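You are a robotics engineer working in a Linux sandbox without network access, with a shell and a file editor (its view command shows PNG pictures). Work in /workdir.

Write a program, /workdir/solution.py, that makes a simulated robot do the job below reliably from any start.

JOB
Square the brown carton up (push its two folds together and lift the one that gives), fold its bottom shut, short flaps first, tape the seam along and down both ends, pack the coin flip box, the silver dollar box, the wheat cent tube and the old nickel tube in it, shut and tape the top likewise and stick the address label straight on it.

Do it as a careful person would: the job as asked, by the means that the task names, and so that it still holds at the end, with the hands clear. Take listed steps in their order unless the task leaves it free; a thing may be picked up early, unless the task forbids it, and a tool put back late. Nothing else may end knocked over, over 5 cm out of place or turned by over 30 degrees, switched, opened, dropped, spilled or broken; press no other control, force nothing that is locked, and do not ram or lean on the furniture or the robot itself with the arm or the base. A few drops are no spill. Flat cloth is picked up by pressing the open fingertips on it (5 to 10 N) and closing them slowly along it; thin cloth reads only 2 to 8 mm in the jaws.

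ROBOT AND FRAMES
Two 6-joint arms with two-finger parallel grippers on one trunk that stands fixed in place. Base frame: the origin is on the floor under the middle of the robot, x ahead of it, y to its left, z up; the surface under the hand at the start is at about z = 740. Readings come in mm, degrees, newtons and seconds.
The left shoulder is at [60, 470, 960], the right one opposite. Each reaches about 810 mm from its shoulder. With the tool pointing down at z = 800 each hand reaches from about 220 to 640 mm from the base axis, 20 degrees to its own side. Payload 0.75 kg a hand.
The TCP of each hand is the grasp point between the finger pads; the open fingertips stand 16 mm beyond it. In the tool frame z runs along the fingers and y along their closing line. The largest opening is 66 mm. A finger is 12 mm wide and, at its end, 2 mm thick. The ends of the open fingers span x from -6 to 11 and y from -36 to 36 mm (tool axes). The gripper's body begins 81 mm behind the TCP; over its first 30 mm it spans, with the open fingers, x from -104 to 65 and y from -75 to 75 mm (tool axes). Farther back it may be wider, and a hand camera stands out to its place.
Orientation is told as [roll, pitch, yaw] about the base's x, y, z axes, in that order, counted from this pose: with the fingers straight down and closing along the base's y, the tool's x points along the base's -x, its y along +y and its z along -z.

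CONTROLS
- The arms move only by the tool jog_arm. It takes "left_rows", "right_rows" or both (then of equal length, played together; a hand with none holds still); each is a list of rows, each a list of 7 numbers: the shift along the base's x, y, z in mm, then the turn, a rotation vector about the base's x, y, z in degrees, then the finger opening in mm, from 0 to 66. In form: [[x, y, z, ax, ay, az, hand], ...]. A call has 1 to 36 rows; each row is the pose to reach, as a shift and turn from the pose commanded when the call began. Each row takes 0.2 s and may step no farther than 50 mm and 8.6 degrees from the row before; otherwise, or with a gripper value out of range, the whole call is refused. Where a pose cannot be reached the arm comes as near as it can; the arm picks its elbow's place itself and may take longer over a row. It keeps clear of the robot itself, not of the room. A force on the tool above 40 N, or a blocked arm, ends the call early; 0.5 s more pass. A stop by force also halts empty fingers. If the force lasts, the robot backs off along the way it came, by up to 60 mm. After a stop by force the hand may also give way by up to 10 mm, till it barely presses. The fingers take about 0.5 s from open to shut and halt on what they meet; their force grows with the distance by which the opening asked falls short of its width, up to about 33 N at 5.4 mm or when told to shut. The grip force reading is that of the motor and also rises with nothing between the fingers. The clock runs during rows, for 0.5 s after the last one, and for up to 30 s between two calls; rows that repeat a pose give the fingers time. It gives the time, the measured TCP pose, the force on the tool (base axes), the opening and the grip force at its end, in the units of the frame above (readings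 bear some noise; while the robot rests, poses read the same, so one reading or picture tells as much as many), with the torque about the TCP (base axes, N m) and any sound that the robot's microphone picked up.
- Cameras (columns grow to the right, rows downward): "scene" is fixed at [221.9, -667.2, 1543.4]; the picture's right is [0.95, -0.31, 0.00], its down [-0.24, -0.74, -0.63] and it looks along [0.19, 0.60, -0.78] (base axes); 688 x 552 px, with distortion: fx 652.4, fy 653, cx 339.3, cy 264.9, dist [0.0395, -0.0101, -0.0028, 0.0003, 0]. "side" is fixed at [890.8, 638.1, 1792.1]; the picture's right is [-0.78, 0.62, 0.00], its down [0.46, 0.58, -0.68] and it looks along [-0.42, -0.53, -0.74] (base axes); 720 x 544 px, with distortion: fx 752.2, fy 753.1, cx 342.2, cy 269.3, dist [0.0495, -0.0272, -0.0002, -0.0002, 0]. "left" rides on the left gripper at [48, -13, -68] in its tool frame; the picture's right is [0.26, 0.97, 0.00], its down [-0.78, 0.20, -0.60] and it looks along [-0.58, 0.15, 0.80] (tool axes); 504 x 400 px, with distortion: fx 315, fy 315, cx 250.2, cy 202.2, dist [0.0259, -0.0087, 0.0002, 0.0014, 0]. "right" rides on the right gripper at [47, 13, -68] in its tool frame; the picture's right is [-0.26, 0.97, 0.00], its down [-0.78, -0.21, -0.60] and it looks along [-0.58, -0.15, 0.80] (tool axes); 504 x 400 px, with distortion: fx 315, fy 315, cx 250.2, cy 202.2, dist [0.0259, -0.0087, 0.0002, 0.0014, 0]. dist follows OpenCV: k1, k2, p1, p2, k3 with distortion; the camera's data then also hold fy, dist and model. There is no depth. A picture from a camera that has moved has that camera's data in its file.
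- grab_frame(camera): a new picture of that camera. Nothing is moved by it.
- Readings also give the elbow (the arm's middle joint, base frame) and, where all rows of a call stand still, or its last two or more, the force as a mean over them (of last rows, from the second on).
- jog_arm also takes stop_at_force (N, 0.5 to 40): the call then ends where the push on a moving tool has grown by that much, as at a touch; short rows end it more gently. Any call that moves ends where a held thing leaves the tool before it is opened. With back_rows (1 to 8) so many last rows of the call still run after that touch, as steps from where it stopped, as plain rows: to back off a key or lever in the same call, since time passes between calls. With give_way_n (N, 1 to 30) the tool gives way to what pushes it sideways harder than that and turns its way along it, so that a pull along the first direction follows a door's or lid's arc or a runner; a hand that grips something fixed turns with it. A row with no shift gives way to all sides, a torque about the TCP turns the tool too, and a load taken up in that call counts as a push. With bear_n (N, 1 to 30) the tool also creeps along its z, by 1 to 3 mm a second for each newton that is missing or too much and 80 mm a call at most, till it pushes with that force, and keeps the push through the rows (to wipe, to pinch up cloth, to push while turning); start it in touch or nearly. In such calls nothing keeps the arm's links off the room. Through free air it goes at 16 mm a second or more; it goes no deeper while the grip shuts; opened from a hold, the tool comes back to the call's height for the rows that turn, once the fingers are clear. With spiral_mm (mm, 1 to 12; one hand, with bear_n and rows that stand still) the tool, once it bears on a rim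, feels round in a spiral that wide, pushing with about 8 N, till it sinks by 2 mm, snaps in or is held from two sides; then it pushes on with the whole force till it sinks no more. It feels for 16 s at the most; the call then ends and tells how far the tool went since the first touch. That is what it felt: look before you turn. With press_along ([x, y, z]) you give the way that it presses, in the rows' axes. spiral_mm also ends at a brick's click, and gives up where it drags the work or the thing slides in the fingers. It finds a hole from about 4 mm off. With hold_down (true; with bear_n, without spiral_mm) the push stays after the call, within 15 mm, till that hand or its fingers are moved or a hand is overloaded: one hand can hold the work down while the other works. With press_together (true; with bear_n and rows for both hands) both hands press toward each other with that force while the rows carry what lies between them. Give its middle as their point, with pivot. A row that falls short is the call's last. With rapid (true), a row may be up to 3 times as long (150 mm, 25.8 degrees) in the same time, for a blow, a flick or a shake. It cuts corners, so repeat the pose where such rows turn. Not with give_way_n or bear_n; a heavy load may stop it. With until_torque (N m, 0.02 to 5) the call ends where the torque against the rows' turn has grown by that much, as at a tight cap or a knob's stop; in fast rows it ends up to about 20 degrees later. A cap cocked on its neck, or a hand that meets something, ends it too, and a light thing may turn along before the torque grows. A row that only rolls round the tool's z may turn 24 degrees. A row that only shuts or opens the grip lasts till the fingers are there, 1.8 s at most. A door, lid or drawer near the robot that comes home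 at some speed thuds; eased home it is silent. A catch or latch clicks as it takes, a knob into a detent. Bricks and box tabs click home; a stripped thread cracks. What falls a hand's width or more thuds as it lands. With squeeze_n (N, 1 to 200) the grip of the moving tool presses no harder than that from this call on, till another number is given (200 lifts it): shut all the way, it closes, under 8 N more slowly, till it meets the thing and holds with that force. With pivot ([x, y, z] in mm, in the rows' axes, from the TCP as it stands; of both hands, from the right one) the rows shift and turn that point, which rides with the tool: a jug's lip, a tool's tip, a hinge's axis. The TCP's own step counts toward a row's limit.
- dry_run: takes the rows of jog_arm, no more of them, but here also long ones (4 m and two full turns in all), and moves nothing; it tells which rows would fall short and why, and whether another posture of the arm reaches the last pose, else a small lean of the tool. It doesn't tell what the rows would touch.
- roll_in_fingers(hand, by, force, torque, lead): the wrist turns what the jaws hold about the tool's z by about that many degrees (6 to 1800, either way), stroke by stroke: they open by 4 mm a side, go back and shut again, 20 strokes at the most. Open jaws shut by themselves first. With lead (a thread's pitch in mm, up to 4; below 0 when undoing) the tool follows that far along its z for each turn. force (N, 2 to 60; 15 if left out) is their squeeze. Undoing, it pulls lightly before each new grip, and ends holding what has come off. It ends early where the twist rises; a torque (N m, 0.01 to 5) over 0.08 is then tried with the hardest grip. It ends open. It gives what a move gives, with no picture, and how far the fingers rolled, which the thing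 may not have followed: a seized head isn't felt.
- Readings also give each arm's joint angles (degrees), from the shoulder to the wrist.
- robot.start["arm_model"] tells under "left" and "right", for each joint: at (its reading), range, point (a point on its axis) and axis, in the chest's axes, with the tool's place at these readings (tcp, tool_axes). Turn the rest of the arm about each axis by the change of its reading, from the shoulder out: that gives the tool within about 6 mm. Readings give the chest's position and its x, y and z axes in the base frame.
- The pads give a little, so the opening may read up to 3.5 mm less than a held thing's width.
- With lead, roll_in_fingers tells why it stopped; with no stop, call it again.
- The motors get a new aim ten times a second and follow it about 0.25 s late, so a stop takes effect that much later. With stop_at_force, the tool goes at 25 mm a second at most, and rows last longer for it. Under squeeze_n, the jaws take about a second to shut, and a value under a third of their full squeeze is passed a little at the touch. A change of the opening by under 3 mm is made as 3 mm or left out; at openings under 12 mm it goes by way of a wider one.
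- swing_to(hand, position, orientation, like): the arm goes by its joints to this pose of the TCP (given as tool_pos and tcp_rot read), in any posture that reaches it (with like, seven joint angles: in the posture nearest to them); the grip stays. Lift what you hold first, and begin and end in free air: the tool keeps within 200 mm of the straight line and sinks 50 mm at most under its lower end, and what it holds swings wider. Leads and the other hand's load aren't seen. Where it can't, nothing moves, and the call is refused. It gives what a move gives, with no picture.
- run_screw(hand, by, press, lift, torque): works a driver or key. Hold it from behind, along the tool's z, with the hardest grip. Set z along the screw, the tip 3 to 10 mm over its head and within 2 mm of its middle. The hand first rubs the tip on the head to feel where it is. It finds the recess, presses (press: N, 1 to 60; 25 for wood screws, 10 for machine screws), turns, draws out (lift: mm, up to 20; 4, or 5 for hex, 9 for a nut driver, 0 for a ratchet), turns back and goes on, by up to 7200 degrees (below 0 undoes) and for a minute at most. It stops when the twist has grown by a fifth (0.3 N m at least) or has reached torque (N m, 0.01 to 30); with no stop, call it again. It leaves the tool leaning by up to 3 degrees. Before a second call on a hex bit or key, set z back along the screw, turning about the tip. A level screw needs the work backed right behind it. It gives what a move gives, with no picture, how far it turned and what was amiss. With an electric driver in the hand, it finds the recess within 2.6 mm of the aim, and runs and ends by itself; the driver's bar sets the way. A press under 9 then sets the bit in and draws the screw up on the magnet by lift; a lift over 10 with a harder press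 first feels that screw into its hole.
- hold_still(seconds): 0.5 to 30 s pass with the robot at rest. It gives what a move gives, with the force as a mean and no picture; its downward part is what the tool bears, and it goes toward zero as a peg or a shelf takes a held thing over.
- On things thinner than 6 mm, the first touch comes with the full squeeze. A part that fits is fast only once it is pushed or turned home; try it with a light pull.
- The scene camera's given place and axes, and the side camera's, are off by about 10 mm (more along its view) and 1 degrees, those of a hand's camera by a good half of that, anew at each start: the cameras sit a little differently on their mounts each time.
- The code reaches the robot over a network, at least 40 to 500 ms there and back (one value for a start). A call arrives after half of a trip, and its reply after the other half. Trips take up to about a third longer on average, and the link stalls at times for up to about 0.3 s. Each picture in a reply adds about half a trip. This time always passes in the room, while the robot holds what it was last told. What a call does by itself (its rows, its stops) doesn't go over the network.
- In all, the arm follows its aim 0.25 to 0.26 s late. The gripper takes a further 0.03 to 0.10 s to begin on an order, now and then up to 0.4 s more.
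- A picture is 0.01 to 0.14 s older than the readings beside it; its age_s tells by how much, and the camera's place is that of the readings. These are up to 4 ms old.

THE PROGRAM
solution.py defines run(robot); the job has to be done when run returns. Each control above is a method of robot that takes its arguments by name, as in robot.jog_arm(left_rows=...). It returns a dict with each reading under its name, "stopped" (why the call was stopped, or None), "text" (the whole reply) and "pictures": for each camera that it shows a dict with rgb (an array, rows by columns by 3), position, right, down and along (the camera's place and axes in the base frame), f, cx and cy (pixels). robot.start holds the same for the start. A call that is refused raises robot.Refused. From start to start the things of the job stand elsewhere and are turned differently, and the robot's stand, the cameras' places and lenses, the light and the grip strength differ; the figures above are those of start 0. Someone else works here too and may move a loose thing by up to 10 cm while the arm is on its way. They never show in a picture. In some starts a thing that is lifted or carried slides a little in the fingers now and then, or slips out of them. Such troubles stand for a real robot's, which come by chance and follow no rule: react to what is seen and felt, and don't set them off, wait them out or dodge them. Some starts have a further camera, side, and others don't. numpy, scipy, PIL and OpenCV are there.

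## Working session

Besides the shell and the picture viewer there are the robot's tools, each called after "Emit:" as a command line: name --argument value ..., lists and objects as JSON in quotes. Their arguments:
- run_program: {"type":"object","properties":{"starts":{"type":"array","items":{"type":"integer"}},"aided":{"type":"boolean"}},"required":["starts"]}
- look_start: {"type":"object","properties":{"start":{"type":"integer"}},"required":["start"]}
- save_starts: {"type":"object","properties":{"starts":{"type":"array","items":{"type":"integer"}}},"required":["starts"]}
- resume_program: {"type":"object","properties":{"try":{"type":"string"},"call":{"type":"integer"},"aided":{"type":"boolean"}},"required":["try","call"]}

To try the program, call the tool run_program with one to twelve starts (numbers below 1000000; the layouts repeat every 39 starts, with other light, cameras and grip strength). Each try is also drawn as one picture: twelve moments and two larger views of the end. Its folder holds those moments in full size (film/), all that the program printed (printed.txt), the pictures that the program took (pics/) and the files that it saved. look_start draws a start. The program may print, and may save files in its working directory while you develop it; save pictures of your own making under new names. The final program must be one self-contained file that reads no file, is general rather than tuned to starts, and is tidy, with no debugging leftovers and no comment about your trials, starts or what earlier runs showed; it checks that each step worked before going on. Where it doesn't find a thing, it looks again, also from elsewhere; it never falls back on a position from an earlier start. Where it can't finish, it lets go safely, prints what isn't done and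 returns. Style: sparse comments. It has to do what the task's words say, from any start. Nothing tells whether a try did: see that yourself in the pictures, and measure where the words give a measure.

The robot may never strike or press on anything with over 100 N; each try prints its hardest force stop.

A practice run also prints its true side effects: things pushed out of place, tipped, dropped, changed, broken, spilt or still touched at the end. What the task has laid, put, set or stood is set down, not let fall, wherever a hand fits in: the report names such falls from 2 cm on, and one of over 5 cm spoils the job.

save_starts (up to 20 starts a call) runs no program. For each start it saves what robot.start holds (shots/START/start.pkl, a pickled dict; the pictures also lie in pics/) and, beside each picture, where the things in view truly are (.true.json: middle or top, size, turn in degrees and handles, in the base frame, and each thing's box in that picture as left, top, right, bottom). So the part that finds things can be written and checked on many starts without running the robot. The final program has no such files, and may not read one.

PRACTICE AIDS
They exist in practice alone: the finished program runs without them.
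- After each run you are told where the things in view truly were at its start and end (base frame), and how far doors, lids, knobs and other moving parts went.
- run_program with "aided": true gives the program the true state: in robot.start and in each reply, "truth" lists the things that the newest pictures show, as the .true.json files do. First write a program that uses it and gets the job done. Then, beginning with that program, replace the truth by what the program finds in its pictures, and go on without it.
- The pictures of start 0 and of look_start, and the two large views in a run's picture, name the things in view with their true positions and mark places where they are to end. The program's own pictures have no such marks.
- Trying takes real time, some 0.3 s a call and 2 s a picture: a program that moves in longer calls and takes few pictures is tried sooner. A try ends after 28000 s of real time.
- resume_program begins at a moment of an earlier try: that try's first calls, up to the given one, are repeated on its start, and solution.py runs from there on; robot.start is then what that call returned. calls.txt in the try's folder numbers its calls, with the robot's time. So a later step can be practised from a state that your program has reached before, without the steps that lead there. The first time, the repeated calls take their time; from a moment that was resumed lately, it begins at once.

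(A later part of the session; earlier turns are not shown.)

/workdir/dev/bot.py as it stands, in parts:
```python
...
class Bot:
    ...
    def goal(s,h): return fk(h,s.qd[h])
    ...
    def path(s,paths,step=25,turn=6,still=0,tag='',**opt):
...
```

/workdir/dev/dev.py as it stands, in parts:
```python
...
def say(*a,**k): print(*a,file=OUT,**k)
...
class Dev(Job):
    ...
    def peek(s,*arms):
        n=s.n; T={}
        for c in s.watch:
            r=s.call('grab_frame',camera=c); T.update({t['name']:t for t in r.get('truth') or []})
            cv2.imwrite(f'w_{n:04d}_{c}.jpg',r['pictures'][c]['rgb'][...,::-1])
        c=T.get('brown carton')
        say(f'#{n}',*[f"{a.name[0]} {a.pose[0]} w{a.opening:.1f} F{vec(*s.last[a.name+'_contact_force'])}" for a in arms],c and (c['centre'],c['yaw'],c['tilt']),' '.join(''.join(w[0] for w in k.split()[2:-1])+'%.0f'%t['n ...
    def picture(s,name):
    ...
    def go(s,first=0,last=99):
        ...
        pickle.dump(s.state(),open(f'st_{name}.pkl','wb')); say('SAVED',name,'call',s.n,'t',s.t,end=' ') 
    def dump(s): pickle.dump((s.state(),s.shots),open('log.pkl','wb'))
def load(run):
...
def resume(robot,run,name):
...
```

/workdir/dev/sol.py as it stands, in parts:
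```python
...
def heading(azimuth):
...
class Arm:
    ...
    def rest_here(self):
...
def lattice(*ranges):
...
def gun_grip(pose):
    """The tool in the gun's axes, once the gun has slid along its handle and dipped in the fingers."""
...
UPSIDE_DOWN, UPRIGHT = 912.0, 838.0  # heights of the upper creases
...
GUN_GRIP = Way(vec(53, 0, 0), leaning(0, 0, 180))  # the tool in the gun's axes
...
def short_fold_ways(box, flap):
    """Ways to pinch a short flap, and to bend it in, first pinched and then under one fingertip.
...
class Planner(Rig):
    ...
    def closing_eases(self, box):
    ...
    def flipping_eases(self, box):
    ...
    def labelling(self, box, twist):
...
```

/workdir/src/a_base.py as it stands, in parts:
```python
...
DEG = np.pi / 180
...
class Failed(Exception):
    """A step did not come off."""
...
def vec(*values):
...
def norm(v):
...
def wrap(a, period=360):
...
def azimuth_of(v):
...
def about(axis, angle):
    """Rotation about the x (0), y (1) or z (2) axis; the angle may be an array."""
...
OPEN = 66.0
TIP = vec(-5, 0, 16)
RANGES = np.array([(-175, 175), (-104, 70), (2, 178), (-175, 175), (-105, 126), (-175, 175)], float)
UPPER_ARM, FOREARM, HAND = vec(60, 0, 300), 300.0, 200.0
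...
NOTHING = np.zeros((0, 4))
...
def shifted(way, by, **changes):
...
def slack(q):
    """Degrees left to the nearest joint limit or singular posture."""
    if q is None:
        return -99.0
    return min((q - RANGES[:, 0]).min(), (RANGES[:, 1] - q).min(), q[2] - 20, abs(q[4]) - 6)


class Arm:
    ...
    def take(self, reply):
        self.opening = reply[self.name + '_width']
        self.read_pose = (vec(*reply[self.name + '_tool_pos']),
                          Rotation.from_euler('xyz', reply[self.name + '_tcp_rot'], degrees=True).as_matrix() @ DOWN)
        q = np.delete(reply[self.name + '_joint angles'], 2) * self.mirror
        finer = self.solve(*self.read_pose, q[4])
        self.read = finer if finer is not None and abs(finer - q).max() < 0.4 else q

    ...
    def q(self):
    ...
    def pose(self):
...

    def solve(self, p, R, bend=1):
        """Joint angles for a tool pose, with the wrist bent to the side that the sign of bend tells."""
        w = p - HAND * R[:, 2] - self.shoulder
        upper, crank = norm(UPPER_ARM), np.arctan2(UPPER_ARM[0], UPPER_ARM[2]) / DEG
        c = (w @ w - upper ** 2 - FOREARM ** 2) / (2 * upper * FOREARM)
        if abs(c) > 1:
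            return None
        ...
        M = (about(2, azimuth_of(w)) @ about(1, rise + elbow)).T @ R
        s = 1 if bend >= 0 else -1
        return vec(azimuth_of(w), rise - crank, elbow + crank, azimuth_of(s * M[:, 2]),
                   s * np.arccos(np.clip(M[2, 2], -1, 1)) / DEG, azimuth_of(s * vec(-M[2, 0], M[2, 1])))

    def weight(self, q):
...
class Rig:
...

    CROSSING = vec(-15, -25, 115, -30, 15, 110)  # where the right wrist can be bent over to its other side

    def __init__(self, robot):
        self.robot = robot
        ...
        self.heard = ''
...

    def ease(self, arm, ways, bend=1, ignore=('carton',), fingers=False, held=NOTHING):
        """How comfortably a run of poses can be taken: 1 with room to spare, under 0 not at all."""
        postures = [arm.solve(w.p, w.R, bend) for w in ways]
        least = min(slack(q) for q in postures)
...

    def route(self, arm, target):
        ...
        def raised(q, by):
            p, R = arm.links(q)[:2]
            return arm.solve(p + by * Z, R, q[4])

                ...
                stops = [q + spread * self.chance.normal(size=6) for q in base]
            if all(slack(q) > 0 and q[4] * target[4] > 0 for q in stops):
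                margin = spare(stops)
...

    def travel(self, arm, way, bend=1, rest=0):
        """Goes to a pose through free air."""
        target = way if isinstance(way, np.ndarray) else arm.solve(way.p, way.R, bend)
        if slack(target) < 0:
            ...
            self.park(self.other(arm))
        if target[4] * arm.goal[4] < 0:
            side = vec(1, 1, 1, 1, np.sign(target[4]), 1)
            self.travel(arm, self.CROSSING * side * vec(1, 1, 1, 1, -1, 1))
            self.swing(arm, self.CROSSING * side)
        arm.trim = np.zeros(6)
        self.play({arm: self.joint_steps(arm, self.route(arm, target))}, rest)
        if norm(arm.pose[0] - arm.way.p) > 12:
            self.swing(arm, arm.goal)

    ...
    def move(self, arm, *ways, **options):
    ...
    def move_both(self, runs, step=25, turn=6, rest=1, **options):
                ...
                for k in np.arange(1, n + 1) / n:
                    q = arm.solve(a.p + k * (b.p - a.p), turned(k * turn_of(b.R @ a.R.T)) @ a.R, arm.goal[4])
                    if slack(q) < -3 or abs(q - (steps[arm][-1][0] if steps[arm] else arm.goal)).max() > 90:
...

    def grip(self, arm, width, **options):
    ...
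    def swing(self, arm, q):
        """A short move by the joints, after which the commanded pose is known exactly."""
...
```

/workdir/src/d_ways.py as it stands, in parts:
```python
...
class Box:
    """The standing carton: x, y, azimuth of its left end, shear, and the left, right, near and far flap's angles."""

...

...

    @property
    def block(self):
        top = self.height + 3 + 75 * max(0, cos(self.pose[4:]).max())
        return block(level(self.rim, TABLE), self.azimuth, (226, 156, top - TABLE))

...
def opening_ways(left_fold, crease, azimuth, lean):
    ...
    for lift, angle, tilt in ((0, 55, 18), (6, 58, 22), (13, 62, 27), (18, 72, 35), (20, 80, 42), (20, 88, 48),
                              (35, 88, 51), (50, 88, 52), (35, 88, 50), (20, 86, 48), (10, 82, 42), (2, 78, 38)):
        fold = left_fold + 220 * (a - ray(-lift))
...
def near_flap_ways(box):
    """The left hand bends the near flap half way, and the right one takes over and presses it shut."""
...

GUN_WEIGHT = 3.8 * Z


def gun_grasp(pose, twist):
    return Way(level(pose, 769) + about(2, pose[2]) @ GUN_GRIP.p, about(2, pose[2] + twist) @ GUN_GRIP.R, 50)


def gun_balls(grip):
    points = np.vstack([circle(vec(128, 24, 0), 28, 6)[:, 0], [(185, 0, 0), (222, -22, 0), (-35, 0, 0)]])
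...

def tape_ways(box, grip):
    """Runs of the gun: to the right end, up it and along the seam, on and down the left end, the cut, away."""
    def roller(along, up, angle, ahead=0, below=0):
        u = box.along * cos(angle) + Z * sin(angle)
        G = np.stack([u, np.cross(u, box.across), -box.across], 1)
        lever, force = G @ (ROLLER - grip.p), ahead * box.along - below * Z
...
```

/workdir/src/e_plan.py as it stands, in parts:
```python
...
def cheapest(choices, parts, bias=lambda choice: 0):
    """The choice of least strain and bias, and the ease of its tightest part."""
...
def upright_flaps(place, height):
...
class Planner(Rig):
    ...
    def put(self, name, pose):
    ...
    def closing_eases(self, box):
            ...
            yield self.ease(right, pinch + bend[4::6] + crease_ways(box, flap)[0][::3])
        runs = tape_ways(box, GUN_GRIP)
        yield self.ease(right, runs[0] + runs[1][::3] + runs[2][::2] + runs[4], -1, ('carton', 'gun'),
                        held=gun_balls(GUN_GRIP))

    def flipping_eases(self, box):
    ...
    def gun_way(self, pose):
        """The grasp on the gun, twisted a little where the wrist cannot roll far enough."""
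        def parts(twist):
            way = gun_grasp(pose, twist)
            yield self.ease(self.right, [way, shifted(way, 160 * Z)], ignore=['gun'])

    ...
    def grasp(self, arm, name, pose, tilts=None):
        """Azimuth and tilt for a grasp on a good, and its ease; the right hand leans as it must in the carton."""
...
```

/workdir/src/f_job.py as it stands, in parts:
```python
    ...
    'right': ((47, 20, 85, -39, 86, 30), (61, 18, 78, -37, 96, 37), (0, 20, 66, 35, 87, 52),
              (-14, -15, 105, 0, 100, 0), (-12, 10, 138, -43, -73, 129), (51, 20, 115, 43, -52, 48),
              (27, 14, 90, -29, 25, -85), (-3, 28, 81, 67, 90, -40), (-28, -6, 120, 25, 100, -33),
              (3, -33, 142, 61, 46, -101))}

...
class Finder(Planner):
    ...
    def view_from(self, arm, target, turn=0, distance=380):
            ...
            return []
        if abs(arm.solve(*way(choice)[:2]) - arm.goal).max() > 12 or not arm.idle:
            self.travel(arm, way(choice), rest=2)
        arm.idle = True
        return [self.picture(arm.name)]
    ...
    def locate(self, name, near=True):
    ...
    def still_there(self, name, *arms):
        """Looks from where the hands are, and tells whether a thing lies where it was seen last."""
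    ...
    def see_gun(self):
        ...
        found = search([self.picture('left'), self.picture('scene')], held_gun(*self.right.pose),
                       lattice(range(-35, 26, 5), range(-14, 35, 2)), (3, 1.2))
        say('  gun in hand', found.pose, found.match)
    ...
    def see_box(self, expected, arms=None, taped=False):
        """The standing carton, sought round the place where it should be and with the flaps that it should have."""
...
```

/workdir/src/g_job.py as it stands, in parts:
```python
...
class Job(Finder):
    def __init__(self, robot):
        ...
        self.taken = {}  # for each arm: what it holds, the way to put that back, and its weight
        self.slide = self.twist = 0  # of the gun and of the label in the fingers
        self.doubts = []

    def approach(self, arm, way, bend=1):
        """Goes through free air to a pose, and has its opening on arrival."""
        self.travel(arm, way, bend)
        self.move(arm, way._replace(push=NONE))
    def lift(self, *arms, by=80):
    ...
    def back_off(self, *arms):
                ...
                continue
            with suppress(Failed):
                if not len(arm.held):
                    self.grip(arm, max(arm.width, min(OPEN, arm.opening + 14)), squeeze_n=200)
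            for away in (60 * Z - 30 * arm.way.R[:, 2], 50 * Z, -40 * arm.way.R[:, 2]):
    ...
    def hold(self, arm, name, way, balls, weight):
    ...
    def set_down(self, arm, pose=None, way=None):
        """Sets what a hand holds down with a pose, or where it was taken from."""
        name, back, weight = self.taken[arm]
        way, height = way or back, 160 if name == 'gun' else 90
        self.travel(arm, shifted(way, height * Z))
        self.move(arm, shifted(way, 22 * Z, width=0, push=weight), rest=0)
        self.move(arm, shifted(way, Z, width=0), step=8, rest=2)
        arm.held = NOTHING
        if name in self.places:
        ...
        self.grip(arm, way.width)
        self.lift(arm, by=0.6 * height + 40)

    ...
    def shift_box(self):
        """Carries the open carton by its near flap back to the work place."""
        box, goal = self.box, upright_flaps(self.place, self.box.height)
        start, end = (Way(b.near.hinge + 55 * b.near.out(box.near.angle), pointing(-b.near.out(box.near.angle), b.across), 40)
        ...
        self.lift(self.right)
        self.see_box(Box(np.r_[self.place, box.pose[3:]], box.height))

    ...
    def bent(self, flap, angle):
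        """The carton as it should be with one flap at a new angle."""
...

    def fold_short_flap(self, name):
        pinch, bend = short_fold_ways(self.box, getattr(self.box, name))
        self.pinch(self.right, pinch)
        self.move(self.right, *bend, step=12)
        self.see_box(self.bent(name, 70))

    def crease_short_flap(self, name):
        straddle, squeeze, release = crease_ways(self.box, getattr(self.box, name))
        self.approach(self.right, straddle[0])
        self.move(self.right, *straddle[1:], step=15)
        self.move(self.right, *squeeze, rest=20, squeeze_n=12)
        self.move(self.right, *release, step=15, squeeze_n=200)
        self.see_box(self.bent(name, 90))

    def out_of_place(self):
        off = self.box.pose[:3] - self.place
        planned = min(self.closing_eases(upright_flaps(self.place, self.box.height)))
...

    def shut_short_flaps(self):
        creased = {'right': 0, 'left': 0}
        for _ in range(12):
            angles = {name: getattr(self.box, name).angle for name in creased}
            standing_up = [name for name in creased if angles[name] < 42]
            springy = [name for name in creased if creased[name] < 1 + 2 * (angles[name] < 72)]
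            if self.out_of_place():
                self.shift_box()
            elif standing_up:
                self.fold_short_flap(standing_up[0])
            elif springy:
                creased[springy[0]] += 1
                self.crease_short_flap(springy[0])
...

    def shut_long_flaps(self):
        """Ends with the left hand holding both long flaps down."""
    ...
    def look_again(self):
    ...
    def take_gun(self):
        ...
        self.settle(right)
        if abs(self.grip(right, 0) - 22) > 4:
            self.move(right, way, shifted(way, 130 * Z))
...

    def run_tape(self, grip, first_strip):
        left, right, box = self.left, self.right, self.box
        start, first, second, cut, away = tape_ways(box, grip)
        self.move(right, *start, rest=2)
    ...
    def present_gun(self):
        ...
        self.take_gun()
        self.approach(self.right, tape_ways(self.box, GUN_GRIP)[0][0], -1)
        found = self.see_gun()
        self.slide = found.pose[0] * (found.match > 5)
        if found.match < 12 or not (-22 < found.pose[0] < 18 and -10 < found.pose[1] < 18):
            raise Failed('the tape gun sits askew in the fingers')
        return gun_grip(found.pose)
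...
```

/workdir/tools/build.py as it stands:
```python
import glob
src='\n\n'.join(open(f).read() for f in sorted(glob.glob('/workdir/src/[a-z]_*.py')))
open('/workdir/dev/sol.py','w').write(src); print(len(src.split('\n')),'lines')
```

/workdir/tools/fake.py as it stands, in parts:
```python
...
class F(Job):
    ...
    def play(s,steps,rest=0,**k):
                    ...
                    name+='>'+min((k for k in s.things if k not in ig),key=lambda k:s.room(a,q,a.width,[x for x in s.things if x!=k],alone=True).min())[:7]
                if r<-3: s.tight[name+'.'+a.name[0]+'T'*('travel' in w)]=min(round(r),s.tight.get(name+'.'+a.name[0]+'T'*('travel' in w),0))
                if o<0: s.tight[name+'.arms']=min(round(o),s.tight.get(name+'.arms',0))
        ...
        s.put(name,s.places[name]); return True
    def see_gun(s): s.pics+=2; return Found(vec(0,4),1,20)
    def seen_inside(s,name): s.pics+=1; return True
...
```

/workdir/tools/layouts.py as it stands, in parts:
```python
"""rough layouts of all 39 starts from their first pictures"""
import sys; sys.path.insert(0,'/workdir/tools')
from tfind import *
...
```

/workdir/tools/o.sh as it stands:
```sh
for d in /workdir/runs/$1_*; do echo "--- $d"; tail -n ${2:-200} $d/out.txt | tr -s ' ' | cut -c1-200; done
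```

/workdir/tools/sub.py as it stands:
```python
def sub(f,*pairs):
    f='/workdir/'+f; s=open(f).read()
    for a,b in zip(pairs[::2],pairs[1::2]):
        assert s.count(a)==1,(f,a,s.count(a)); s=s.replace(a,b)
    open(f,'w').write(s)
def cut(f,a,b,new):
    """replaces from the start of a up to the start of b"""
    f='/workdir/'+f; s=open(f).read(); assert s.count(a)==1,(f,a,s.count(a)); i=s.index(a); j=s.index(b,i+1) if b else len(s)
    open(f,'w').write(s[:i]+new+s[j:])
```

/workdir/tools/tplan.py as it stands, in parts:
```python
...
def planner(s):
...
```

```bash
cd /workdir && cp -r src /tmp/src_bak2 && cat > /tmp/e1.py <<'E'
import sys; sys.path.insert(0,'/workdir/tools')
from sub import *
A='src/a_base.py'
sub(A,"""finer = self.solve(*self.read_pose, q[4])""","""finer = self.solve(*self.read_pose)""",
'''    def solve(self, p, R, bend=1):
        """Joint angles for a tool pose, with the wrist bent to the side that the sign of bend tells."""
''','''    def solve(self, p, R):
''',
'''        s = 1 if bend >= 0 else -1
        return vec(azimuth_of(w), rise - crank, elbow + crank, azimuth_of(s * M[:, 2]),
                   s * np.arccos(np.clip(M[2, 2], -1, 1)) / DEG, azimuth_of(s * vec(-M[2, 0], M[2, 1])))
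''','''        return vec(azimuth_of(w), rise - crank, elbow + crank, azimuth_of(M[:, 2]),
                   np.arccos(np.clip(M[2, 2], -1, 1)) / DEG, azimuth_of(vec(-M[2, 0], M[2, 1])))
''',
"q[2] - 20, abs(q[4]) - 6)","q[2] - 20, q[4] - 6)",
'''    CROSSING = vec(-15, -25, 115, -30, 15, 110)  # where the right wrist can be bent over to its other side

''','',
"def ease(self, arm, ways, bend=1, ignore","def ease(self, arm, ways, ignore",
"arm.solve(w.p, w.R, bend) for w in ways","arm.solve(w.p, w.R) for w in ways",
"return arm.solve(p + by * Z, R, q[4])","return arm.solve(p + by * Z, R)",
"if all(slack(q) > 0 and q[4] * target[4] > 0 for q in stops):","if all(slack(q) > 0 for q in stops):",
"def travel(self, arm, way, bend=1, rest=0):","def travel(self, arm, way, rest=0):",
"arm.solve(way.p, way.R, bend)","arm.solve(way.p, way.R)",
'''        if target[4] * arm.goal[4] < 0:
            side = vec(1, 1, 1, 1, np.sign(target[4]), 1)
            self.travel(arm, self.CROSSING * side * vec(1, 1, 1, 1, -1, 1))
            self.swing(arm, self.CROSSING * side)
''','',
"        if norm(arm.pose[0] - arm.way.p) > 12:\n","        if norm(arm.pose[0] - arm.way.p) > 12 or abs(arm.q - arm.goal).max() > 20:\n",
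" @ a.R, arm.goal[4])"," @ a.R)",
"RANGES = np.array([(-175, 175), (-104, 70), (2, 178), (-175, 175), (-105, 126), (-175, 175)], float)",
"RANGES = np.array([(-175, 175), (-104, 70), (20, 178), (-175, 175), (6, 126), (-175, 175)], float)",
"min((q - RANGES[:, 0]).min(), (RANGES[:, 1] - q).min(), q[2] - 20, q[4] - 6)","min((q - RANGES[:, 0]).min(), (RANGES[:, 1] - q).min())",
)
D='src/d_ways.py'
sub(D,'''def gun_balls(grip):''','''def gun_lifting_ways(grasp):
    """Ways up from a grasp, on which the gun's nose stays on the table while its handle swivels in the fingers."""
    nose = vec(192, 0, -27)
    return [shifted(grasp, x * grasp.R[:, 0] + z * Z, width=0, push=0.7 * GUN_WEIGHT)
            for x, _, z in nose - about(1, np.linspace(0, GUN_DIP, 5)) @ nose]


def gun_balls(grip):''',
'''def tape_ways(box, grip):''','''def tape_ways(box, grip, lean=0):''',
"G = np.stack([u, np.cross(u, box.across), -box.across], 1)","G = np.stack([u, np.cross(u, box.across), -box.across], 1) @ about(1, lean)",
"GUN_WEIGHT = 3.8 * Z\n","GUN_WEIGHT = 3.8 * Z\nGUN_DIP = 41  # held level, the gun would sag by an amount that depends on the grip\nDIPPED = gun_grip(vec(0, GUN_DIP))\nGUN_READY = vec(-15, -4, 105, 0, 79, 0)\n",
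)
E='src/e_plan.py'
sub(E,'''        runs = tape_ways(box, GUN_GRIP)
        yield self.ease(right, runs[0] + runs[1][::3] + runs[2][::2] + runs[4], -1, ('carton', 'gun'),
                        held=gun_balls(GUN_GRIP))
''','''        yield self.taping_ease(box, DIPPED, 0)

    def taping_ease(self, box, grip, lean):
        runs = tape_ways(box, grip, lean)
        return self.ease(self.right, runs[0] + runs[1][2::3] + runs[2][:6] + runs[4], ('carton', 'gun'), held=gun_balls(grip))

    def taping(self, box, grip):
        """Runs of the gun, which leans a little where the arm cannot hold it upright."""
        lean, ease = cheapest(range(-12, 13, 2), lambda c: [self.taping_ease(box, grip, c)], lambda c: abs(c) / 12)
        if ease < 0:
            raise Failed('the tape gun cannot be led along the seam')
        return tape_ways(box, grip, lean)
''',
"yield self.ease(self.right, [way, shifted(way, 160 * Z)], ignore=['gun'])","yield self.ease(self.right, [way, shifted(gun_lifting_ways(way)[-1], 60 * Z)], ignore=['gun'])")
F='src/f_job.py'
sub(F,'''              (-14, -15, 105, 0, 100, 0), (-12, 10, 138, -43, -73, 129), (51, 20, 115, 43, -52, 48),
              (27, 14, 90, -29, 25, -85), (-3, 28, 81, 67, 90, -40), (-28, -6, 120, 25, 100, -33),
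              (3, -33, 142, 61, 46, -101))}''','''              (-14, -15, 105, 0, 100, 0), (27, 14, 90, -29, 25, -85), (-3, 28, 81, 67, 90, -40),
              (-28, -6, 120, 25, 100, -33), (3, -33, 142, 61, 46, -101))}''',
"lattice(range(-35, 26, 5), range(-14, 35, 2))","lattice(range(-35, 26, 5), range(10, 66, 2))",
'''        if abs(arm.solve(*way(choice)[:2]) - arm.goal).max() > 12 or not arm.idle:
''','''        if abs(arm.solve(*way(choice)[:2]) - arm.goal).max() > 12 or not arm.idle:
            arm.width = arm.width if len(arm.held) else OPEN
''')
G='src/g_job.py'
sub(G,"def approach(self, arm, way, bend=1):","def approach(self, arm, way):","self.travel(arm, way, bend)","self.travel(arm, way)",
"self.slide = self.twist = 0  # of the gun and of the label in the fingers","self.twist = 0  # of the label in the fingers",
"box, goal = self.box, upright_flaps(self.place, self.box.height)","box, goal = self.box, Box(np.r_[self.place, self.box.pose[3:]], self.box.height)",
"        self.see_box(Box(np.r_[self.place, box.pose[3:]], box.height))","        self.see_box(goal)",
"        self.move(self.right, *squeeze, rest=20, squeeze_n=12)\n","        with suppress(Failed):\n            self.move(self.right, *squeeze, rest=20, squeeze_n=12)\n",
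"start, first, second, cut, away = tape_ways(box, grip)","start, first, second, cut, away = self.taping(box, grip)")
cut(G,"    def shut_short_flaps","    def shut_long_flaps",'''    def shut_short_flaps(self):
        for _ in range(7):
            if self.out_of_place():
                self.shift_box()
            angle, name = min(zip(self.box.pose[4:6], ('left', 'right')))
            if angle > 74:
                return
            (self.fold_short_flap if angle < 42 else self.crease_short_flap)(name)
        if min(self.box.pose[4:6]) < 45:
            raise Failed('the short flaps do not stay down')

''')
cut(G,"        if abs(self.grip(right, 0) - 22) > 4:","    def run_tape",'''        if abs(self.grip(right, 0, squeeze_n=11) - 22.5) > 4:
            self.move(right, way, shifted(way, 130 * Z), squeeze_n=200)
            raise Failed('the tape gun is not between the fingers')
        self.hold(right, 'gun', way, gun_balls(DIPPED), GUN_WEIGHT)
        self.move(right, *gun_lifting_ways(way), step=12, rest=2)
        self.grip(right, 0, squeeze_n=200)
        self.move(right, shifted(right.way, 60 * Z, push=GUN_WEIGHT), step=15, rest=0)
        self.travel(right, GUN_READY)

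    def lay_gun(self):
        right, way = self.right, self.gun_way(self.gun_home)
        down = gun_lifting_ways(way)[::-1]
        self.travel(right, GUN_READY)
        self.travel(right, shifted(down[0], 60 * Z))
        self.move(right, *down, step=15, rest=2)
        right.held = NOTHING
        self.put('gun', self.gun_home)
        self.move(right, way, way, way, shifted(way, 130 * Z), rest=2)

    def put_gun_back(self):
        """Lays the gun where it belongs, from the hand or from wherever it has fallen."""
        right, home = self.right, self.gun_home
        if 'gun' not in self.things and not len(right.held):
            self.places['gun'] = np.r_[right.pose[0][:2], home[2]]
            self.locate('gun')
        for _ in range(3):
            if len(right.held):
                self.lay_gun()
                self.still_there('gun', right)
            off = self.places['gun'] - home
            if norm(off[:2]) < 25 and abs(wrap(off[2])) < 18:
                return
            self.take_gun()
        self.lay_gun()

''')
sub(G,'''        self.approach(self.right, tape_ways(self.box, GUN_GRIP)[0][0], -1)
        found = self.see_gun()
        self.slide = found.pose[0] * (found.match > 5)
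        if found.match < 12 or not (-22 < found.pose[0] < 18 and -10 < found.pose[1] < 18):
''','''        self.approach(self.right, tape_ways(self.box, DIPPED)[0][0])
        found = self.see_gun()
        if found.match < 12 or not (-22 < found.pose[0] < 18 and abs(found.pose[1] - GUN_DIP) < 12):
''',
'''        name, back, weight = self.taken[arm]
        way, height = way or back, 160 if name == 'gun' else 90
        self.travel(arm, shifted(way, height * Z))
''','''        name, back, weight = self.taken[arm]
        if name == 'gun':
            return self.lay_gun()
        way = way or back
        self.travel(arm, shifted(way, 90 * Z))
''',"self.lift(arm, by=0.6 * height + 40)","self.lift(arm, by=95)")
E
python3 /tmp/e1.py && sed -i 's/return Found(vec(0,4),1,20)/return Found(vec(0,43),1,20)/' tools/fake.py && python3 tools/build.py && grep -n "bend\b" src/a_base.py; grep -n "squeeze_n" src/*.py; time python3 tools/fake.py 0 4 2>&1 | tail
```

```text
2232 lines
src/g_job.py:26:                    self.grip(arm, max(arm.width, min(OPEN, arm.opening + 14)), squeeze_n=200)
src/g_job.py:211:            self.move(self.right, *squeeze, rest=20, squeeze_n=12)
src/g_job.py:212:        self.move(self.right, *release, step=15, squeeze_n=200)
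src/g_job.py:272:        if abs(self.grip(right, 0, squeeze_n=11) - 22.5) > 4:
src/g_job.py:273:            self.move(right, way, shifted(way, 130 * Z), squeeze_n=200)
src/g_job.py:277:        self.grip(right, 0, squeeze_n=200)
0 ok 887 [ 428. -156.  127.] 0 {'view_from>carton.lT': -38}
4 ok 861 [ 428. -156.  127.] 0 {'view_from>carton.lT': -37}
real	0m27.415s
user	0m27.423s
sys	0m0.137s
```

```bash
cd /workdir && sed -i "s/if r<-3: s.tight\[name+'.'+a.name\[0\]/if r<-20: print(w,r,s.room(a,q,a.width,ig,alone=True).round())\n                if r<-3: s.tight[name+'.'+a.name[0]/" tools/fake.py && python3 tools/fake.py 0 2>&1 | tail -5; cat > /tmp/t.py <<'E'
import sys; sys.path.insert(0,'/workdir/tools')
from tplan import *
p=planner(0); f=lambda g:' '.join('%.1f'%x for x in g)
for w in ((428,-156,117),(428,-156,122),(428,-171,122),(428,-156,127),(428,-171,117)):
    hi,lo=upright_flaps(vec(*w),UPSIDE_DOWN),upright_flaps(vec(*w),UPRIGHT)
    print(w,f(p.closing_eases(hi)),'|',f(p.flipping_eases(hi)),'|',f(p.closing_eases(lo)),'|',p.labelling(lo,0))
E
python3 /tmp/t.py
```

```text
['travel', 'view_from', 'looks', 'see_carton', 'open_sheet', 'go_on', 'attempt', 'square_up'] -38.44517296818387 [-38. -34. -28. -15.  -1.  12.  27.  43.  61.  79.  92. 104. 117. 132. 148. 165. 183. 203. 223. 200. 182. 167. 155. 144. 135. 128. 122. 117. 113. 112. 117. 129. 146.
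 166. 162. 162. 162. 165. 167. 170. 174. 180. 188. 198. 211. 225. 242. 257. 270. 287. 307.]
0 ok 887 [ 428. -156.  127.] 0 {'view_from>carton.lT': -38}
(428, -156, 117) 3.3 2.8 1.0 1.0 1.0 0.5 1.0 0.2 | 0.6 7.9 0.6 1.0 | 3.3 2.8 1.0 0.8 1.0 1.0 1.0 0.8 | (45, np.float64(0.7992538811481128))
(428, -156, 122) 3.2 2.7 1.0 1.0 1.0 0.8 1.0 1.0 | 0.6 8.0 0.6 1.0 | 3.2 2.7 1.0 1.0 1.0 1.0 1.0 1.0 | (45, np.float64(0.7280572937576579))
(428, -171, 122) 3.1 2.7 1.0 1.0 1.0 1.0 1.0 1.0 | 0.6 8.0 0.8 1.0 | 3.1 2.7 1.0 1.0 1.0 1.0 1.0 1.0 | (40, np.float64(0.7326562295641212))
(428, -156, 127) 3.1 2.6 1.0 1.0 1.0 1.0 1.0 1.0 | 0.8 8.2 0.8 1.0 | 3.1 2.6 1.0 1.0 1.0 1.0 1.0 1.0 | (40, np.float64(0.8920264670621482))
(428, -171, 117) 3.3 2.8 1.0 0.9 1.0 0.8 1.0 0.8 | 0.6 7.9 0.6 1.0 | 3.3 2.8 1.0 0.5 1.0 1.0 1.0 1.0 | (40, np.float64(0.5951681746039383))
```

```bash
cd /workdir && python3 - <<'E'
import sys; sys.path.insert(0,'tools')
from sub import *
sub('dev/dev.py',"for k,t in T.items() if k.endswith('flap')))","for k,t in T.items() if k.endswith(('flap','wall'))))")
E
sed -i "s/if r<-20: print(w,r,s.room(a,q,a.width,ig,alone=True).round())/pass/" tools/fake.py
python3 tools/build.py; cat > solution.py <<'X'
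import sys; sys.path.insert(0,'/workdir/dev')
from dev import *
def run(robot):
    j=resume(robot,'082_start2','1'); j.watch=('scene','left','right')
    say(j.box.pose,j.place)
    try:
        pinch,bend=short_fold_ways(j.box,j.box.right)
        j.pinch(j.right,pinch)
        for i in range(0,len(bend),3): say('ways',i); j.move(j.right,*bend[i:i+3],step=12)
    finally: j.dump()
X
grep -B3 -A1 "SAVED 1" runs/082_start2/out.txt | cut -c1-200
```

```text
2232 lines
  opened [ -2.  -86.8 123.4] [ 0.8 -1.2  2.6]
#90 sleeve [ 460.9 -186.5  -85.2   84.1] true m22 ([466.0, -188.0, 742.0], -85.0, 0) 83.6 96.4 83.6
#108 box [ 429.1 -176.4  115.6   95.7   -0.2   -2.2   -0.4   -2.9] m24 true l0(1,-5,0) r1(5,-7,0) n0(3,-4,0) f0(3,-8,0)
SAVED 1 call 108 t 287.9 == 1 square_up done, real 218
#119 box [ 415.  -139.1  117.   106.3   -0.8   15.2    1.2   -6.6] m22 true l0(-0,-8,0) r18(4,-5,0) n0(1,-5,0) f-3(2,-8,0)
```

Emit:
resume_program --try "082_start2" --call 108 --aided true

```text
start 2: the program ran to its end; ended at 336 s after 60 calls; force stops 0; side effects: none; picture: runs/083_start2/film.png
truly, at the start (base frame, mm): brown carton middle [433.0, -208.0, 742.0], turned -92.0 degrees; coin flip box middle [340.0, 139.0, 768.0], turned 93.0 degrees; brown carton inside top [391.0, -207.0, 818.0], turned -92.0 degrees; silver dollar box middle [431.0, 145.0, 761.0], turned 93.0 degrees; wheat cent tube middle [391.0, -2.0, 762.0], turned 93.0 degrees; old nickel tube middle [388.0, 58.0, 762.0], turned 93.0 degrees; address label middle [543.0, 27.0, 815.0], turned -75.0 degrees; brown carton left bottom flap middle [352.0, -171.0, 748.0], turned to 0.0 degrees (shut 90.0, open 0.0); brown carton front bottom flap middle [347.0, -206.0, 742.0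], turned to 0.0 degrees (shut 90.0, open 0.0); brown carton left wall middle [434.0, -173.0, 748.0], turned to 2.0 degrees (shut 90.0, open 0.0); goods board middle [387.0, 80.0, 744.0], turned 93.0 degrees; brown carton left top flap middle [517.0, -175.0, 748.0], turned to 0.0 degrees (shut 90.0, open 0.0); brown carton back bottom flap middle [343.0, -356.0, 751.0], turned to 0.0 degrees (shut 90.0, open 0.0); brown carton front top flap middle [520.0, -211.0, 742.0], turned to 0.0 degrees (shut 90.0, open 0.0); brown carton back wall middle [430.0, -358.0, 751.0], turned to 178.0 degrees (shut 90.0, open 0.0); brown carton right bottom flap middle [346.0, -391.0, 744.0], turned to -0.0 degrees (shut 90.0, open 0.0)
truly, at the end (base frame, mm): brown carton middle [513.0, -141.0, 864.0], turned 114.0 degrees; coin flip box middle [340.0, 139.0, 768.0], turned 93.0 degrees; brown carton inside top [442.0, -172.0, 906.0], turned 114.0 degrees; silver dollar box middle [431.0, 145.0, 761.0], turned 93.0 degrees; wheat cent tube middle [391.0, -2.0, 762.0], turned 93.0 degrees; old nickel tube middle [388.0, 58.0, 762.0], turned 93.0 degrees; address label middle [543.0, 27.0, 815.0], turned -75.0 degrees; brown carton left bottom flap middle [473.0, -237.0, 918.0], turned to 74.4 degrees (shut 90.0, open 0.0); brown carton front bottom flap middle [513.0, -141.0, 950.0], turned to -1.4 degrees (shut 90.0, open 0.0); brown carton back bottom flap middle [370.0, -197.0, 950.0], turned to 0.2 degrees (shut 90.0, open 0.0); brown carton left wall middle [486.0, -272.0, 864.0], turned to 87.4 degrees (shut 90.0, open 0.0); brown carton right bottom flap middle [396.0, -67.0, 946.0], turned to 0.0 degrees (shut 90.0, open 0.0); brown carton back wall middle [370.0, -198.0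, 864.0], turned to 92.6 degrees (shut 90.0, open 0.0); brown carton right wall middle [396.0, -67.0, 864.0], turned to 87.4 degrees (shut 90.0, open 0.0); brown carton left top flap middle [486.0, -272.0, 782.0], turned to 0.0 degrees (shut 90.0, open 0.0); brown carton front top flap middle [512.0, -141.0, 778.0], turned to 0.8 degrees (shut 90.0, open 0.0)
truly, parts that move: brown carton left bottom flap turns from 90 (shut) to 0 (open) degrees: 0 at the start, -0.7 to 132 on the way, 74.4 at the end; brown carton front bottom flap turns from 90 (shut) to 0 (open) degrees: 0 at the start, -6.3 to 0.1 on the way, -1.4 at the end; brown carton left wall turns from 90 (shut) to 0 (open) degrees: 2 at the start, 2 to 135 on the way, 87.4 at the end; brown carton left top flap turns from 90 (shut) to 0 (open) degrees: 0 at the start, 0 to 0 on the way, 0 at the end; brown carton back bottom flap turns from 90 (shut) to 0 (open) degrees: 0 at the start, -1.7 to 2.7 on the way, 0.2 at the end; brown carton front top flap turns from 90 (shut) to 0 (open) degrees: 0 at the start, 0 to 3.8 on the way, 0.8 at the end; brown carton back wall turns from 90 (shut) to 0 (open) degrees: 178 at the start, 45 to 178 on the way, 92.6 at the end; brown carton right bottom flap turns from 90 (shut) to 0 (open) degrees: -0 at the start, -0 to -0 on the way, 0 at the end
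```

```bash
cd /workdir; sh tools/o.sh 083 70; python3 tools/w.py 083 scene 150 100 550 420 1 4
```

```text
--- /workdir/runs/083_start2
[ 429.1 -176.4 115.6 95.7 -0.2 -2.2 -0.4 -2.9] [ 428. -171. 117.]
#109 r [ 491.4 -274.3 1018.4] w39.6 F[-4.4 -3.2 -0.6] ([508.0, -150.0, 864.0], 116.0, 90) lb1 fb0 l84 bb0 b96 rb0 lt0 ft1 r84
#113 r [ 491.9 -273. 1018.3] w35.6 F[-5.3 -2.8 -2.6] ([508.0, -150.0, 864.0], 116.0, 90) lb1 fb0 l84 bb0 b96 rb0 lt0 ft1 r84
#117 r [ 491.1 -271.4 968.4] w35.6 F[ 0.4 -0.1 1.5] ([508.0, -150.0, 864.0], 116.0, 90) lb1 l84 fb0 bb0 b96 lt0 rb0 ft1 bt-0
#121 r [ 490.9 -272.4 965.9] w2.6 F[0.1 0.1 3.6] ([508.0, -149.0, 864.0], 116.0, 90) lb-1 l83 fb0 bb0 b97 lt0 rb0 ft1 bt-0
ways 0
#125 r [ 487.1 -261.2 965.5] w2.6 F[-5.5 -2.6 1.2] ([508.0, -148.0, 864.0], 116.0, 90) lb8 l83 fb0 bb0 b97 lt0 rb0 ft1 bt-0
ways 3
#129 r [ 483.7 -250.2 962.9] w2.8 F[-5.4 -4.3 1.8] ([507.0, -147.0, 864.0], 116.0, 90) lb19 l82 fb0 bb0 b98 lt0 rb0 ft1 r82
ways 6
#133 r [ 479.6 -238.6 957. ] w2.6 F[-4.1 -4.9 5. ] ([507.0, -147.0, 864.0], 116.0, 90) lb32 fb-2 l82 bb0 b98 lt0 rb0 ft1 r82
ways 9
#137 r [ 475.1 -228.4 948.2] w2.4 F[-2.4 -3.2 10.6] ([506.0, -147.0, 864.0], 116.0, 90) lb46 fb-4 l82 bb0 b98 lt0 rb0 ft0 r82
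ways 12
#141 r [ 473.2 -225.2 939.6] w21.2 F[6. 3.4 6.3] ([505.0, -142.0, 864.0], 116.0, 90) lb44 l84 fb-2 bb0 b96 lt0 rb0 ft0 r84
ways 15
#145 r [ 472.4 -220.1 939.7] w36.0 F[4.8 0.7 8.9] ([506.0, -140.0, 864.0], 116.0, 90) lb44 fb-2 l84 bb0 b96 lt0 rb0 ft2 r84
ways 18
#149 r [ 470.6 -215.1 939.6] w45.2 F[ 3.9 0. 11. ] ([506.0, -140.0, 864.0], 116.0, 90) lb53 fb-4 l84 bb0 b96 lt0 rb0 ft2 r84
ways 21
#153 r [ 470.7 -214.6 940.5] w44.4 F[ 1.1 -1.1 17. ] ([508.0, -139.0, 864.0], 116.0, 90) lb63 fb-6 l84 bb0 b96 lt0 rb0 ft4 r84
ways 24
#157 r [ 465.1 -213.7 908.7] w43.8 F[1.6 1.1 7.3] ([509.0, -137.0, 864.0], 114.0, 90) lb120 l87 fb-2 bb0 b93 lt0 ft1 bt0 rb0
ways 27
#161 r [ 463.8 -214. 898.7] w43.6 F[0.7 0.8 5.9] ([509.0, -137.0, 864.0], 114.0, 90) lb132 l87 fb-2 b93 bb0 lt0 ft1 bt0 r87
ways 30
#165 r [ 466.1 -209. 1011. ] w43.8 F[ 1. 1.1 -2.1] ([513.0, -141.0, 864.0], 114.0, 90) lb74 fb-1 bb0 l87 rb0 b93 r87 lt0 ft1
```

View /workdir/v/a.jpg

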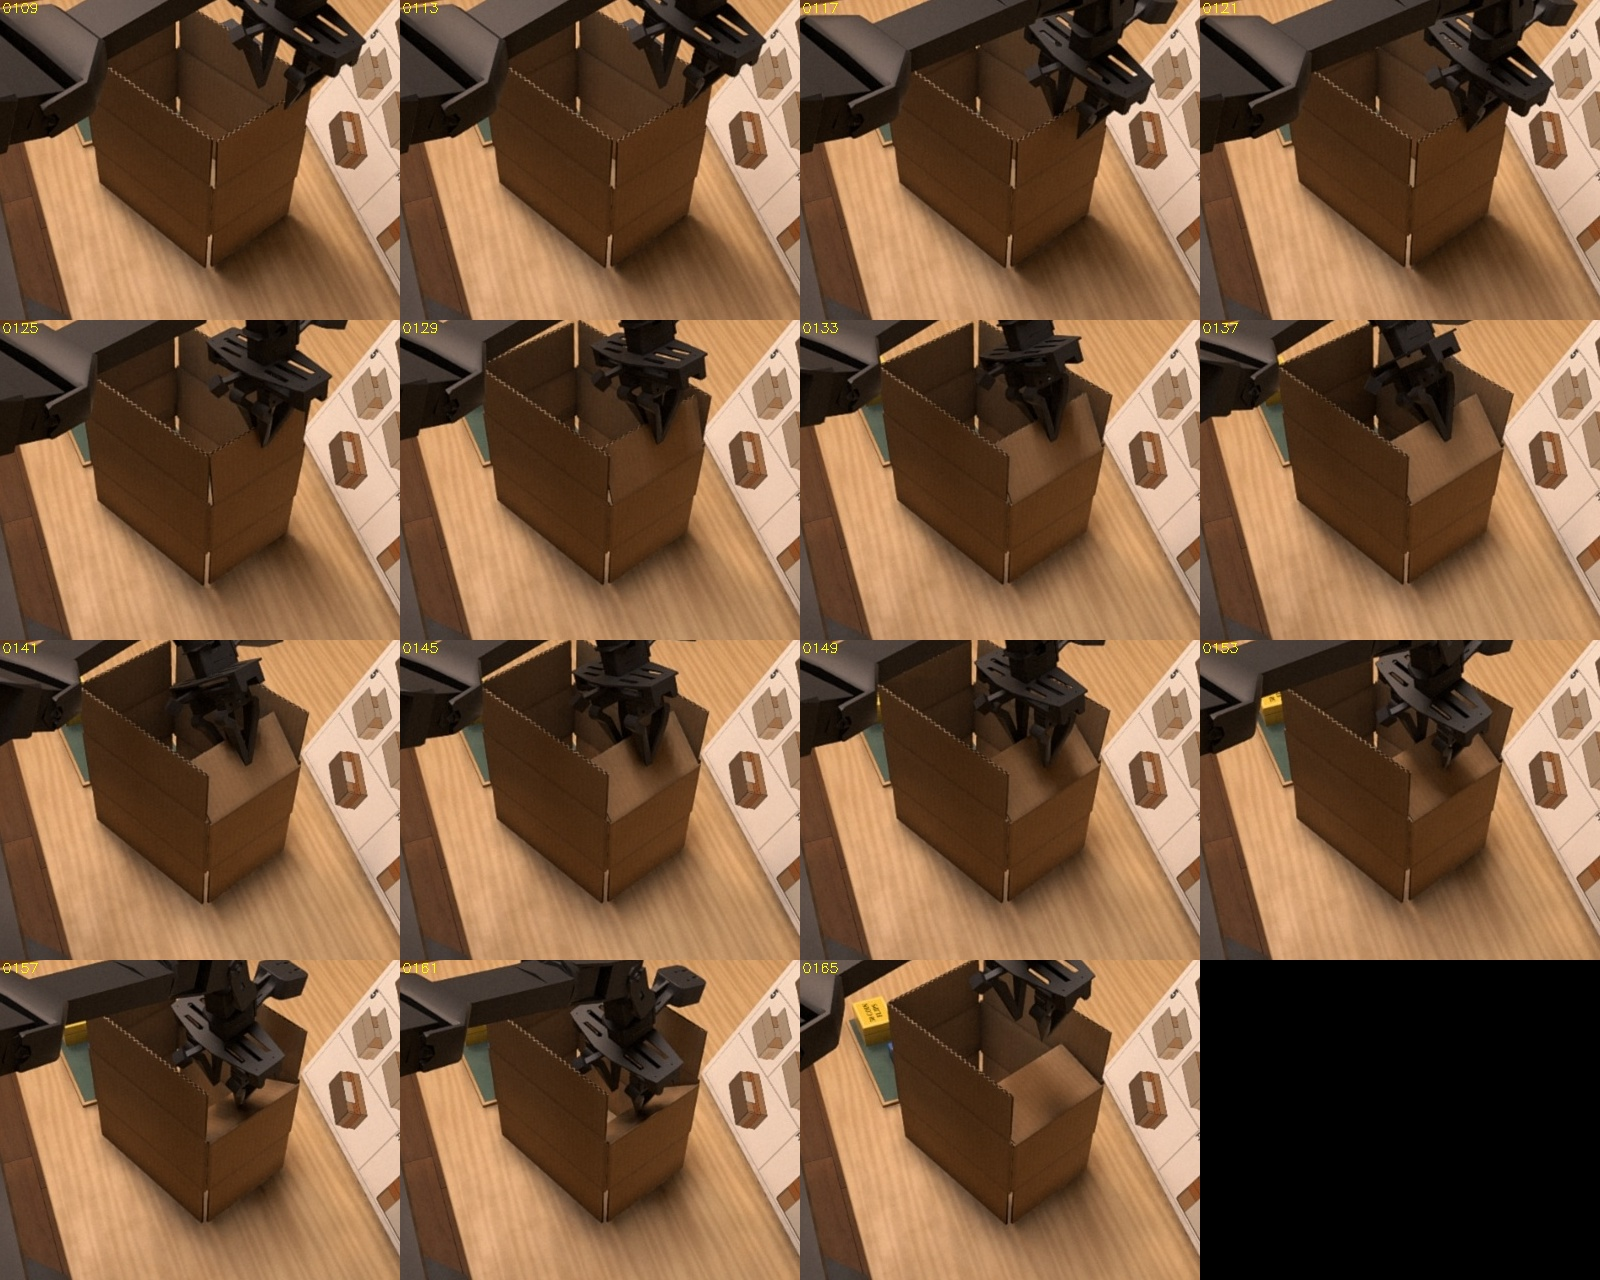

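```bash
cd /workdir && cat > /tmp/e2.py <<'E'
import sys; sys.path.insert(0,'/workdir/tools')
from sub import *
D='src/d_ways.py'
sub(D,"(35, 88, 51), (50, 88, 52), (35, 88, 50)","(35, 88, 51), (54, 88, 53), (35, 88, 50)",
'''    @property
    def block(self):
        top''','''    def sheared(self, shear):
        """The carton with another shear and its near wall where it is."""
        return Box(np.r_[(self.near.hinge + 75 * heading(self.azimuth - shear))[:2], self.azimuth, shear, self.pose[4:]], self.height)

    @property
    def block(self):
        top''')
G='src/g_job.py'
cut(G,"    def fold_short_flap","    def crease_short_flap",'''    def fold_short_flap(self, name):
        """A skewed carton would jam the flap, so the left hand holds it while the right one sets it square."""
        left, right, box = self.left, self.right, self.box
        hold = near_flap_ways(box)[0] if name == 'right' and abs(box.shear - 90) > 4 else None
        if hold:
            self.pinch(left, hold)
        self.pinch(right, short_fold_ways(box, getattr(box, name))[0])
        if hold:
            self.box = box = box.sheared(90)
            self.move(right, short_fold_ways(box, box.right)[0][1]._replace(width=0), step=6, turn=3)
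        self.move(right, *short_fold_ways(box, getattr(box, name))[1], step=12)
        if hold:
            self.move(left, hold[1], hold[1], *hold[::-1])
        self.see_box(self.bent(name, 70))

''')
sub(G,'''            angle, name = min(zip(self.box.pose[4:6], ('left', 'right')))
''','''            name = 'right' if self.box.right.angle < max(42, self.box.left.angle) else 'left'
            angle = getattr(self.box, name).angle
''')
sub('dev/dev.py','''    def dump(s)''','''    def grip(s,arm,width,**k):
        r=super().grip(arm,width,**k)
        if width==0: say(f'  grip {arm.name[0]} {r:.1f} {s.last[arm.name+"_finger_force"]}N',end=' ')
        return r
    def see_gun(s):
        f=super().see_gun(); t=s.truth.get('red tape gun'); say('   true gun',t and {k:t[k] for k in ('n','centre','yaw','tilt','handles') if k in t},s.n); return f
    def dump(s)''')
E
python3 /tmp/e2.py; python3 tools/build.py; cat > solution.py <<'X'
import sys; sys.path.insert(0,'/workdir/dev')
from dev import *
def run(robot):
    j=resume(robot,'082_start2','1'); j.n=119
    for a in j.arms: a.rest_here(); j.swing(a,a.goal); a.idle=True
    j.place=vec(428,-171,122)
    j.box=Box([415,-139,117,106,0,15,0,-6],912); j.look_again()
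    take=j.take_gun
    def tg():
        j.watch=('scene',); take(); j.watch=()
    j.take_gun=tg
    j.go(2,2)
X
```

```text
2246 lines
```

Emit:
resume_program --try "082_start2" --call 119 --aided true

```text
start 2: the program crashed; ended at 1108 s after 329 calls; force stops 0; side effects: none; picture: runs/084_start2/film.png
truly, at the start (base frame, mm): brown carton middle [433.0, -208.0, 742.0], turned -92.0 degrees; coin flip box middle [340.0, 139.0, 768.0], turned 93.0 degrees; brown carton inside top [391.0, -207.0, 818.0], turned -92.0 degrees; silver dollar box middle [431.0, 145.0, 761.0], turned 93.0 degrees; wheat cent tube middle [391.0, -2.0, 762.0], turned 93.0 degrees; old nickel tube middle [388.0, 58.0, 762.0], turned 93.0 degrees; address label middle [543.0, 27.0, 815.0], turned -75.0 degrees; brown carton left bottom flap middle [352.0, -171.0, 748.0], turned to 0.0 degrees (shut 90.0, open 0.0); brown carton front bottom flap middle [347.0, -206.0, 742.0], turned to 0.0 degrees (shut 90.0, open 0.0); brown carton left wall middle [434.0, -173.0, 748.0], turned to 2.0 degrees (shut 90.0, open 0.0); goods board middle [387.0, 80.0, 744.0], turned 93.0 degrees; brown carton left top flap middle [517.0, -175.0, 748.0], turned to 0.0 degrees (shut 90.0, open 0.0); brown carton back bottom flap middle [343.0, -356.0, 751.0], turned to 0.0 degrees (shut 90.0, open 0.0); brown carton front top flap middle [520.0, -211.0, 742.0], turned to 0.0 degrees (shut 90.0, open 0.0); brown carton back wall middle [430.0, -358.0, 751.0], turned to 178.0 degrees (shut 90.0, open 0.0); brown carton right bottom flap middle [346.0, -391.0, 744.0], turned to -0.0 degrees (shut 90.0, open 0.0)
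truly, at the end (base frame, mm): brown carton middle [499.0, -144.0, 864.0], turned 118.0 degrees; coin flip box middle [340.0, 139.0, 768.0], turned 93.0 degrees; brown carton inside top [432.0, -180.0, 906.0], turned 118.0 degrees; silver dollar box middle [431.0, 145.0, 761.0], turned 93.0 degrees; wheat cent tube middle [391.0, -2.0, 762.0], turned 93.0 degrees; old nickel tube middle [388.0, 58.0, 762.0], turned 93.0 degrees; address label middle [543.0, 27.0, 815.0], turned -75.0 degrees; brown carton left bottom flap middle [466.0, -242.0, 908.0], turned to 90.0 degrees (shut 90.0, open 0.0); brown carton back bottom flap middle [395.0, -193.0, 912.0], turned to 90.2 degrees (shut 90.0, open 0.0); brown carton front bottom flap middle [466.0, -162.0, 912.0], turned to 90.3 degrees (shut 90.0, open 0.0); brown carton back wall middle [361.0, -211.0, 864.0], turned to 92.3 degrees (shut 90.0, open 0.0); brown carton left wall middle [483.0, -276.0, 864.0], turned to 87.7 degrees (shut 90.0, open 0.0); brown carton right bottom flap middle [394.0, -113.0, 908.0], turned to 90.0 degrees (shut 90.0, open 0.0); brown carton right wall middle [377.0, -79.0, 864.0], turned to 87.7 degrees (shut 90.0, open 0.0); brown carton left top flap middle [483.0, -276.0, 782.0], turned to 0.0 degrees (shut 90.0, open 0.0); brown carton back top flap middle [362.0, -211.0, 778.0], turned to 1.0 degrees (shut 90.0, open 0.0)
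truly, parts that move: brown carton left bottom flap turns from 90 (shut) to 0 (open) degrees: 0 at the start, -0.9 to 154 on the way, 90 at the end; brown carton front bottom flap turns from 90 (shut) to 0 (open) degrees: 0 at the start, -2.9 to 90.3 on the way, 90.3 at the end; brown carton left wall turns from 90 (shut) to 0 (open) degrees: 2 at the start, 2 to 88.6 on the way, 87.7 at the end; brown carton left top flap turns from 90 (shut) to 0 (open) degrees: 0 at the start, 0 to 0 on the way, 0 at the end; brown carton back bottom flap turns from 90 (shut) to 0 (open) degrees: 0 at the start, -2.4 to 90.3 on the way, 90.2 at the end; brown carton front top flap turns from 90 (shut) to 0 (open) degrees: 0 at the start, -0.8 to 1.4 on the way, -0.2 at the end; brown carton back wall turns from 90 (shut) to 0 (open) degrees: 178 at the start, 91.4 to 178 on the way, 92.3 at the end; brown carton right bottom flap turns from 90 (shut) to 0 (open) degrees: -0 at the start, -0 to 144 on the way, 90 at the end
Traceback (most recent call last):
  File "solution.py", line 12, in run
    j.go(2,2)
    ~~~~^^^^^
  File "/workdir/dev/dev.py", line 77, in go
    finally: s.dump(); say('doubts',s.doubts,'times',{k:np.round(v).tolist() for k,v in s.times.items()})
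             ~~~~~~^^
  File "/workdir/dev/dev.py", line 86, in dump
    def dump(s): pickle.dump((s.state(),s.shots),open('log.pkl','wb'))
                 ~~~~~~~~~~~^^^^^^^^^^^^^^^^^^^^^^^^^^^^^^^^^^^^^^^^^^
AttributeError: Can't get local object 'run.<locals>.tg'
```

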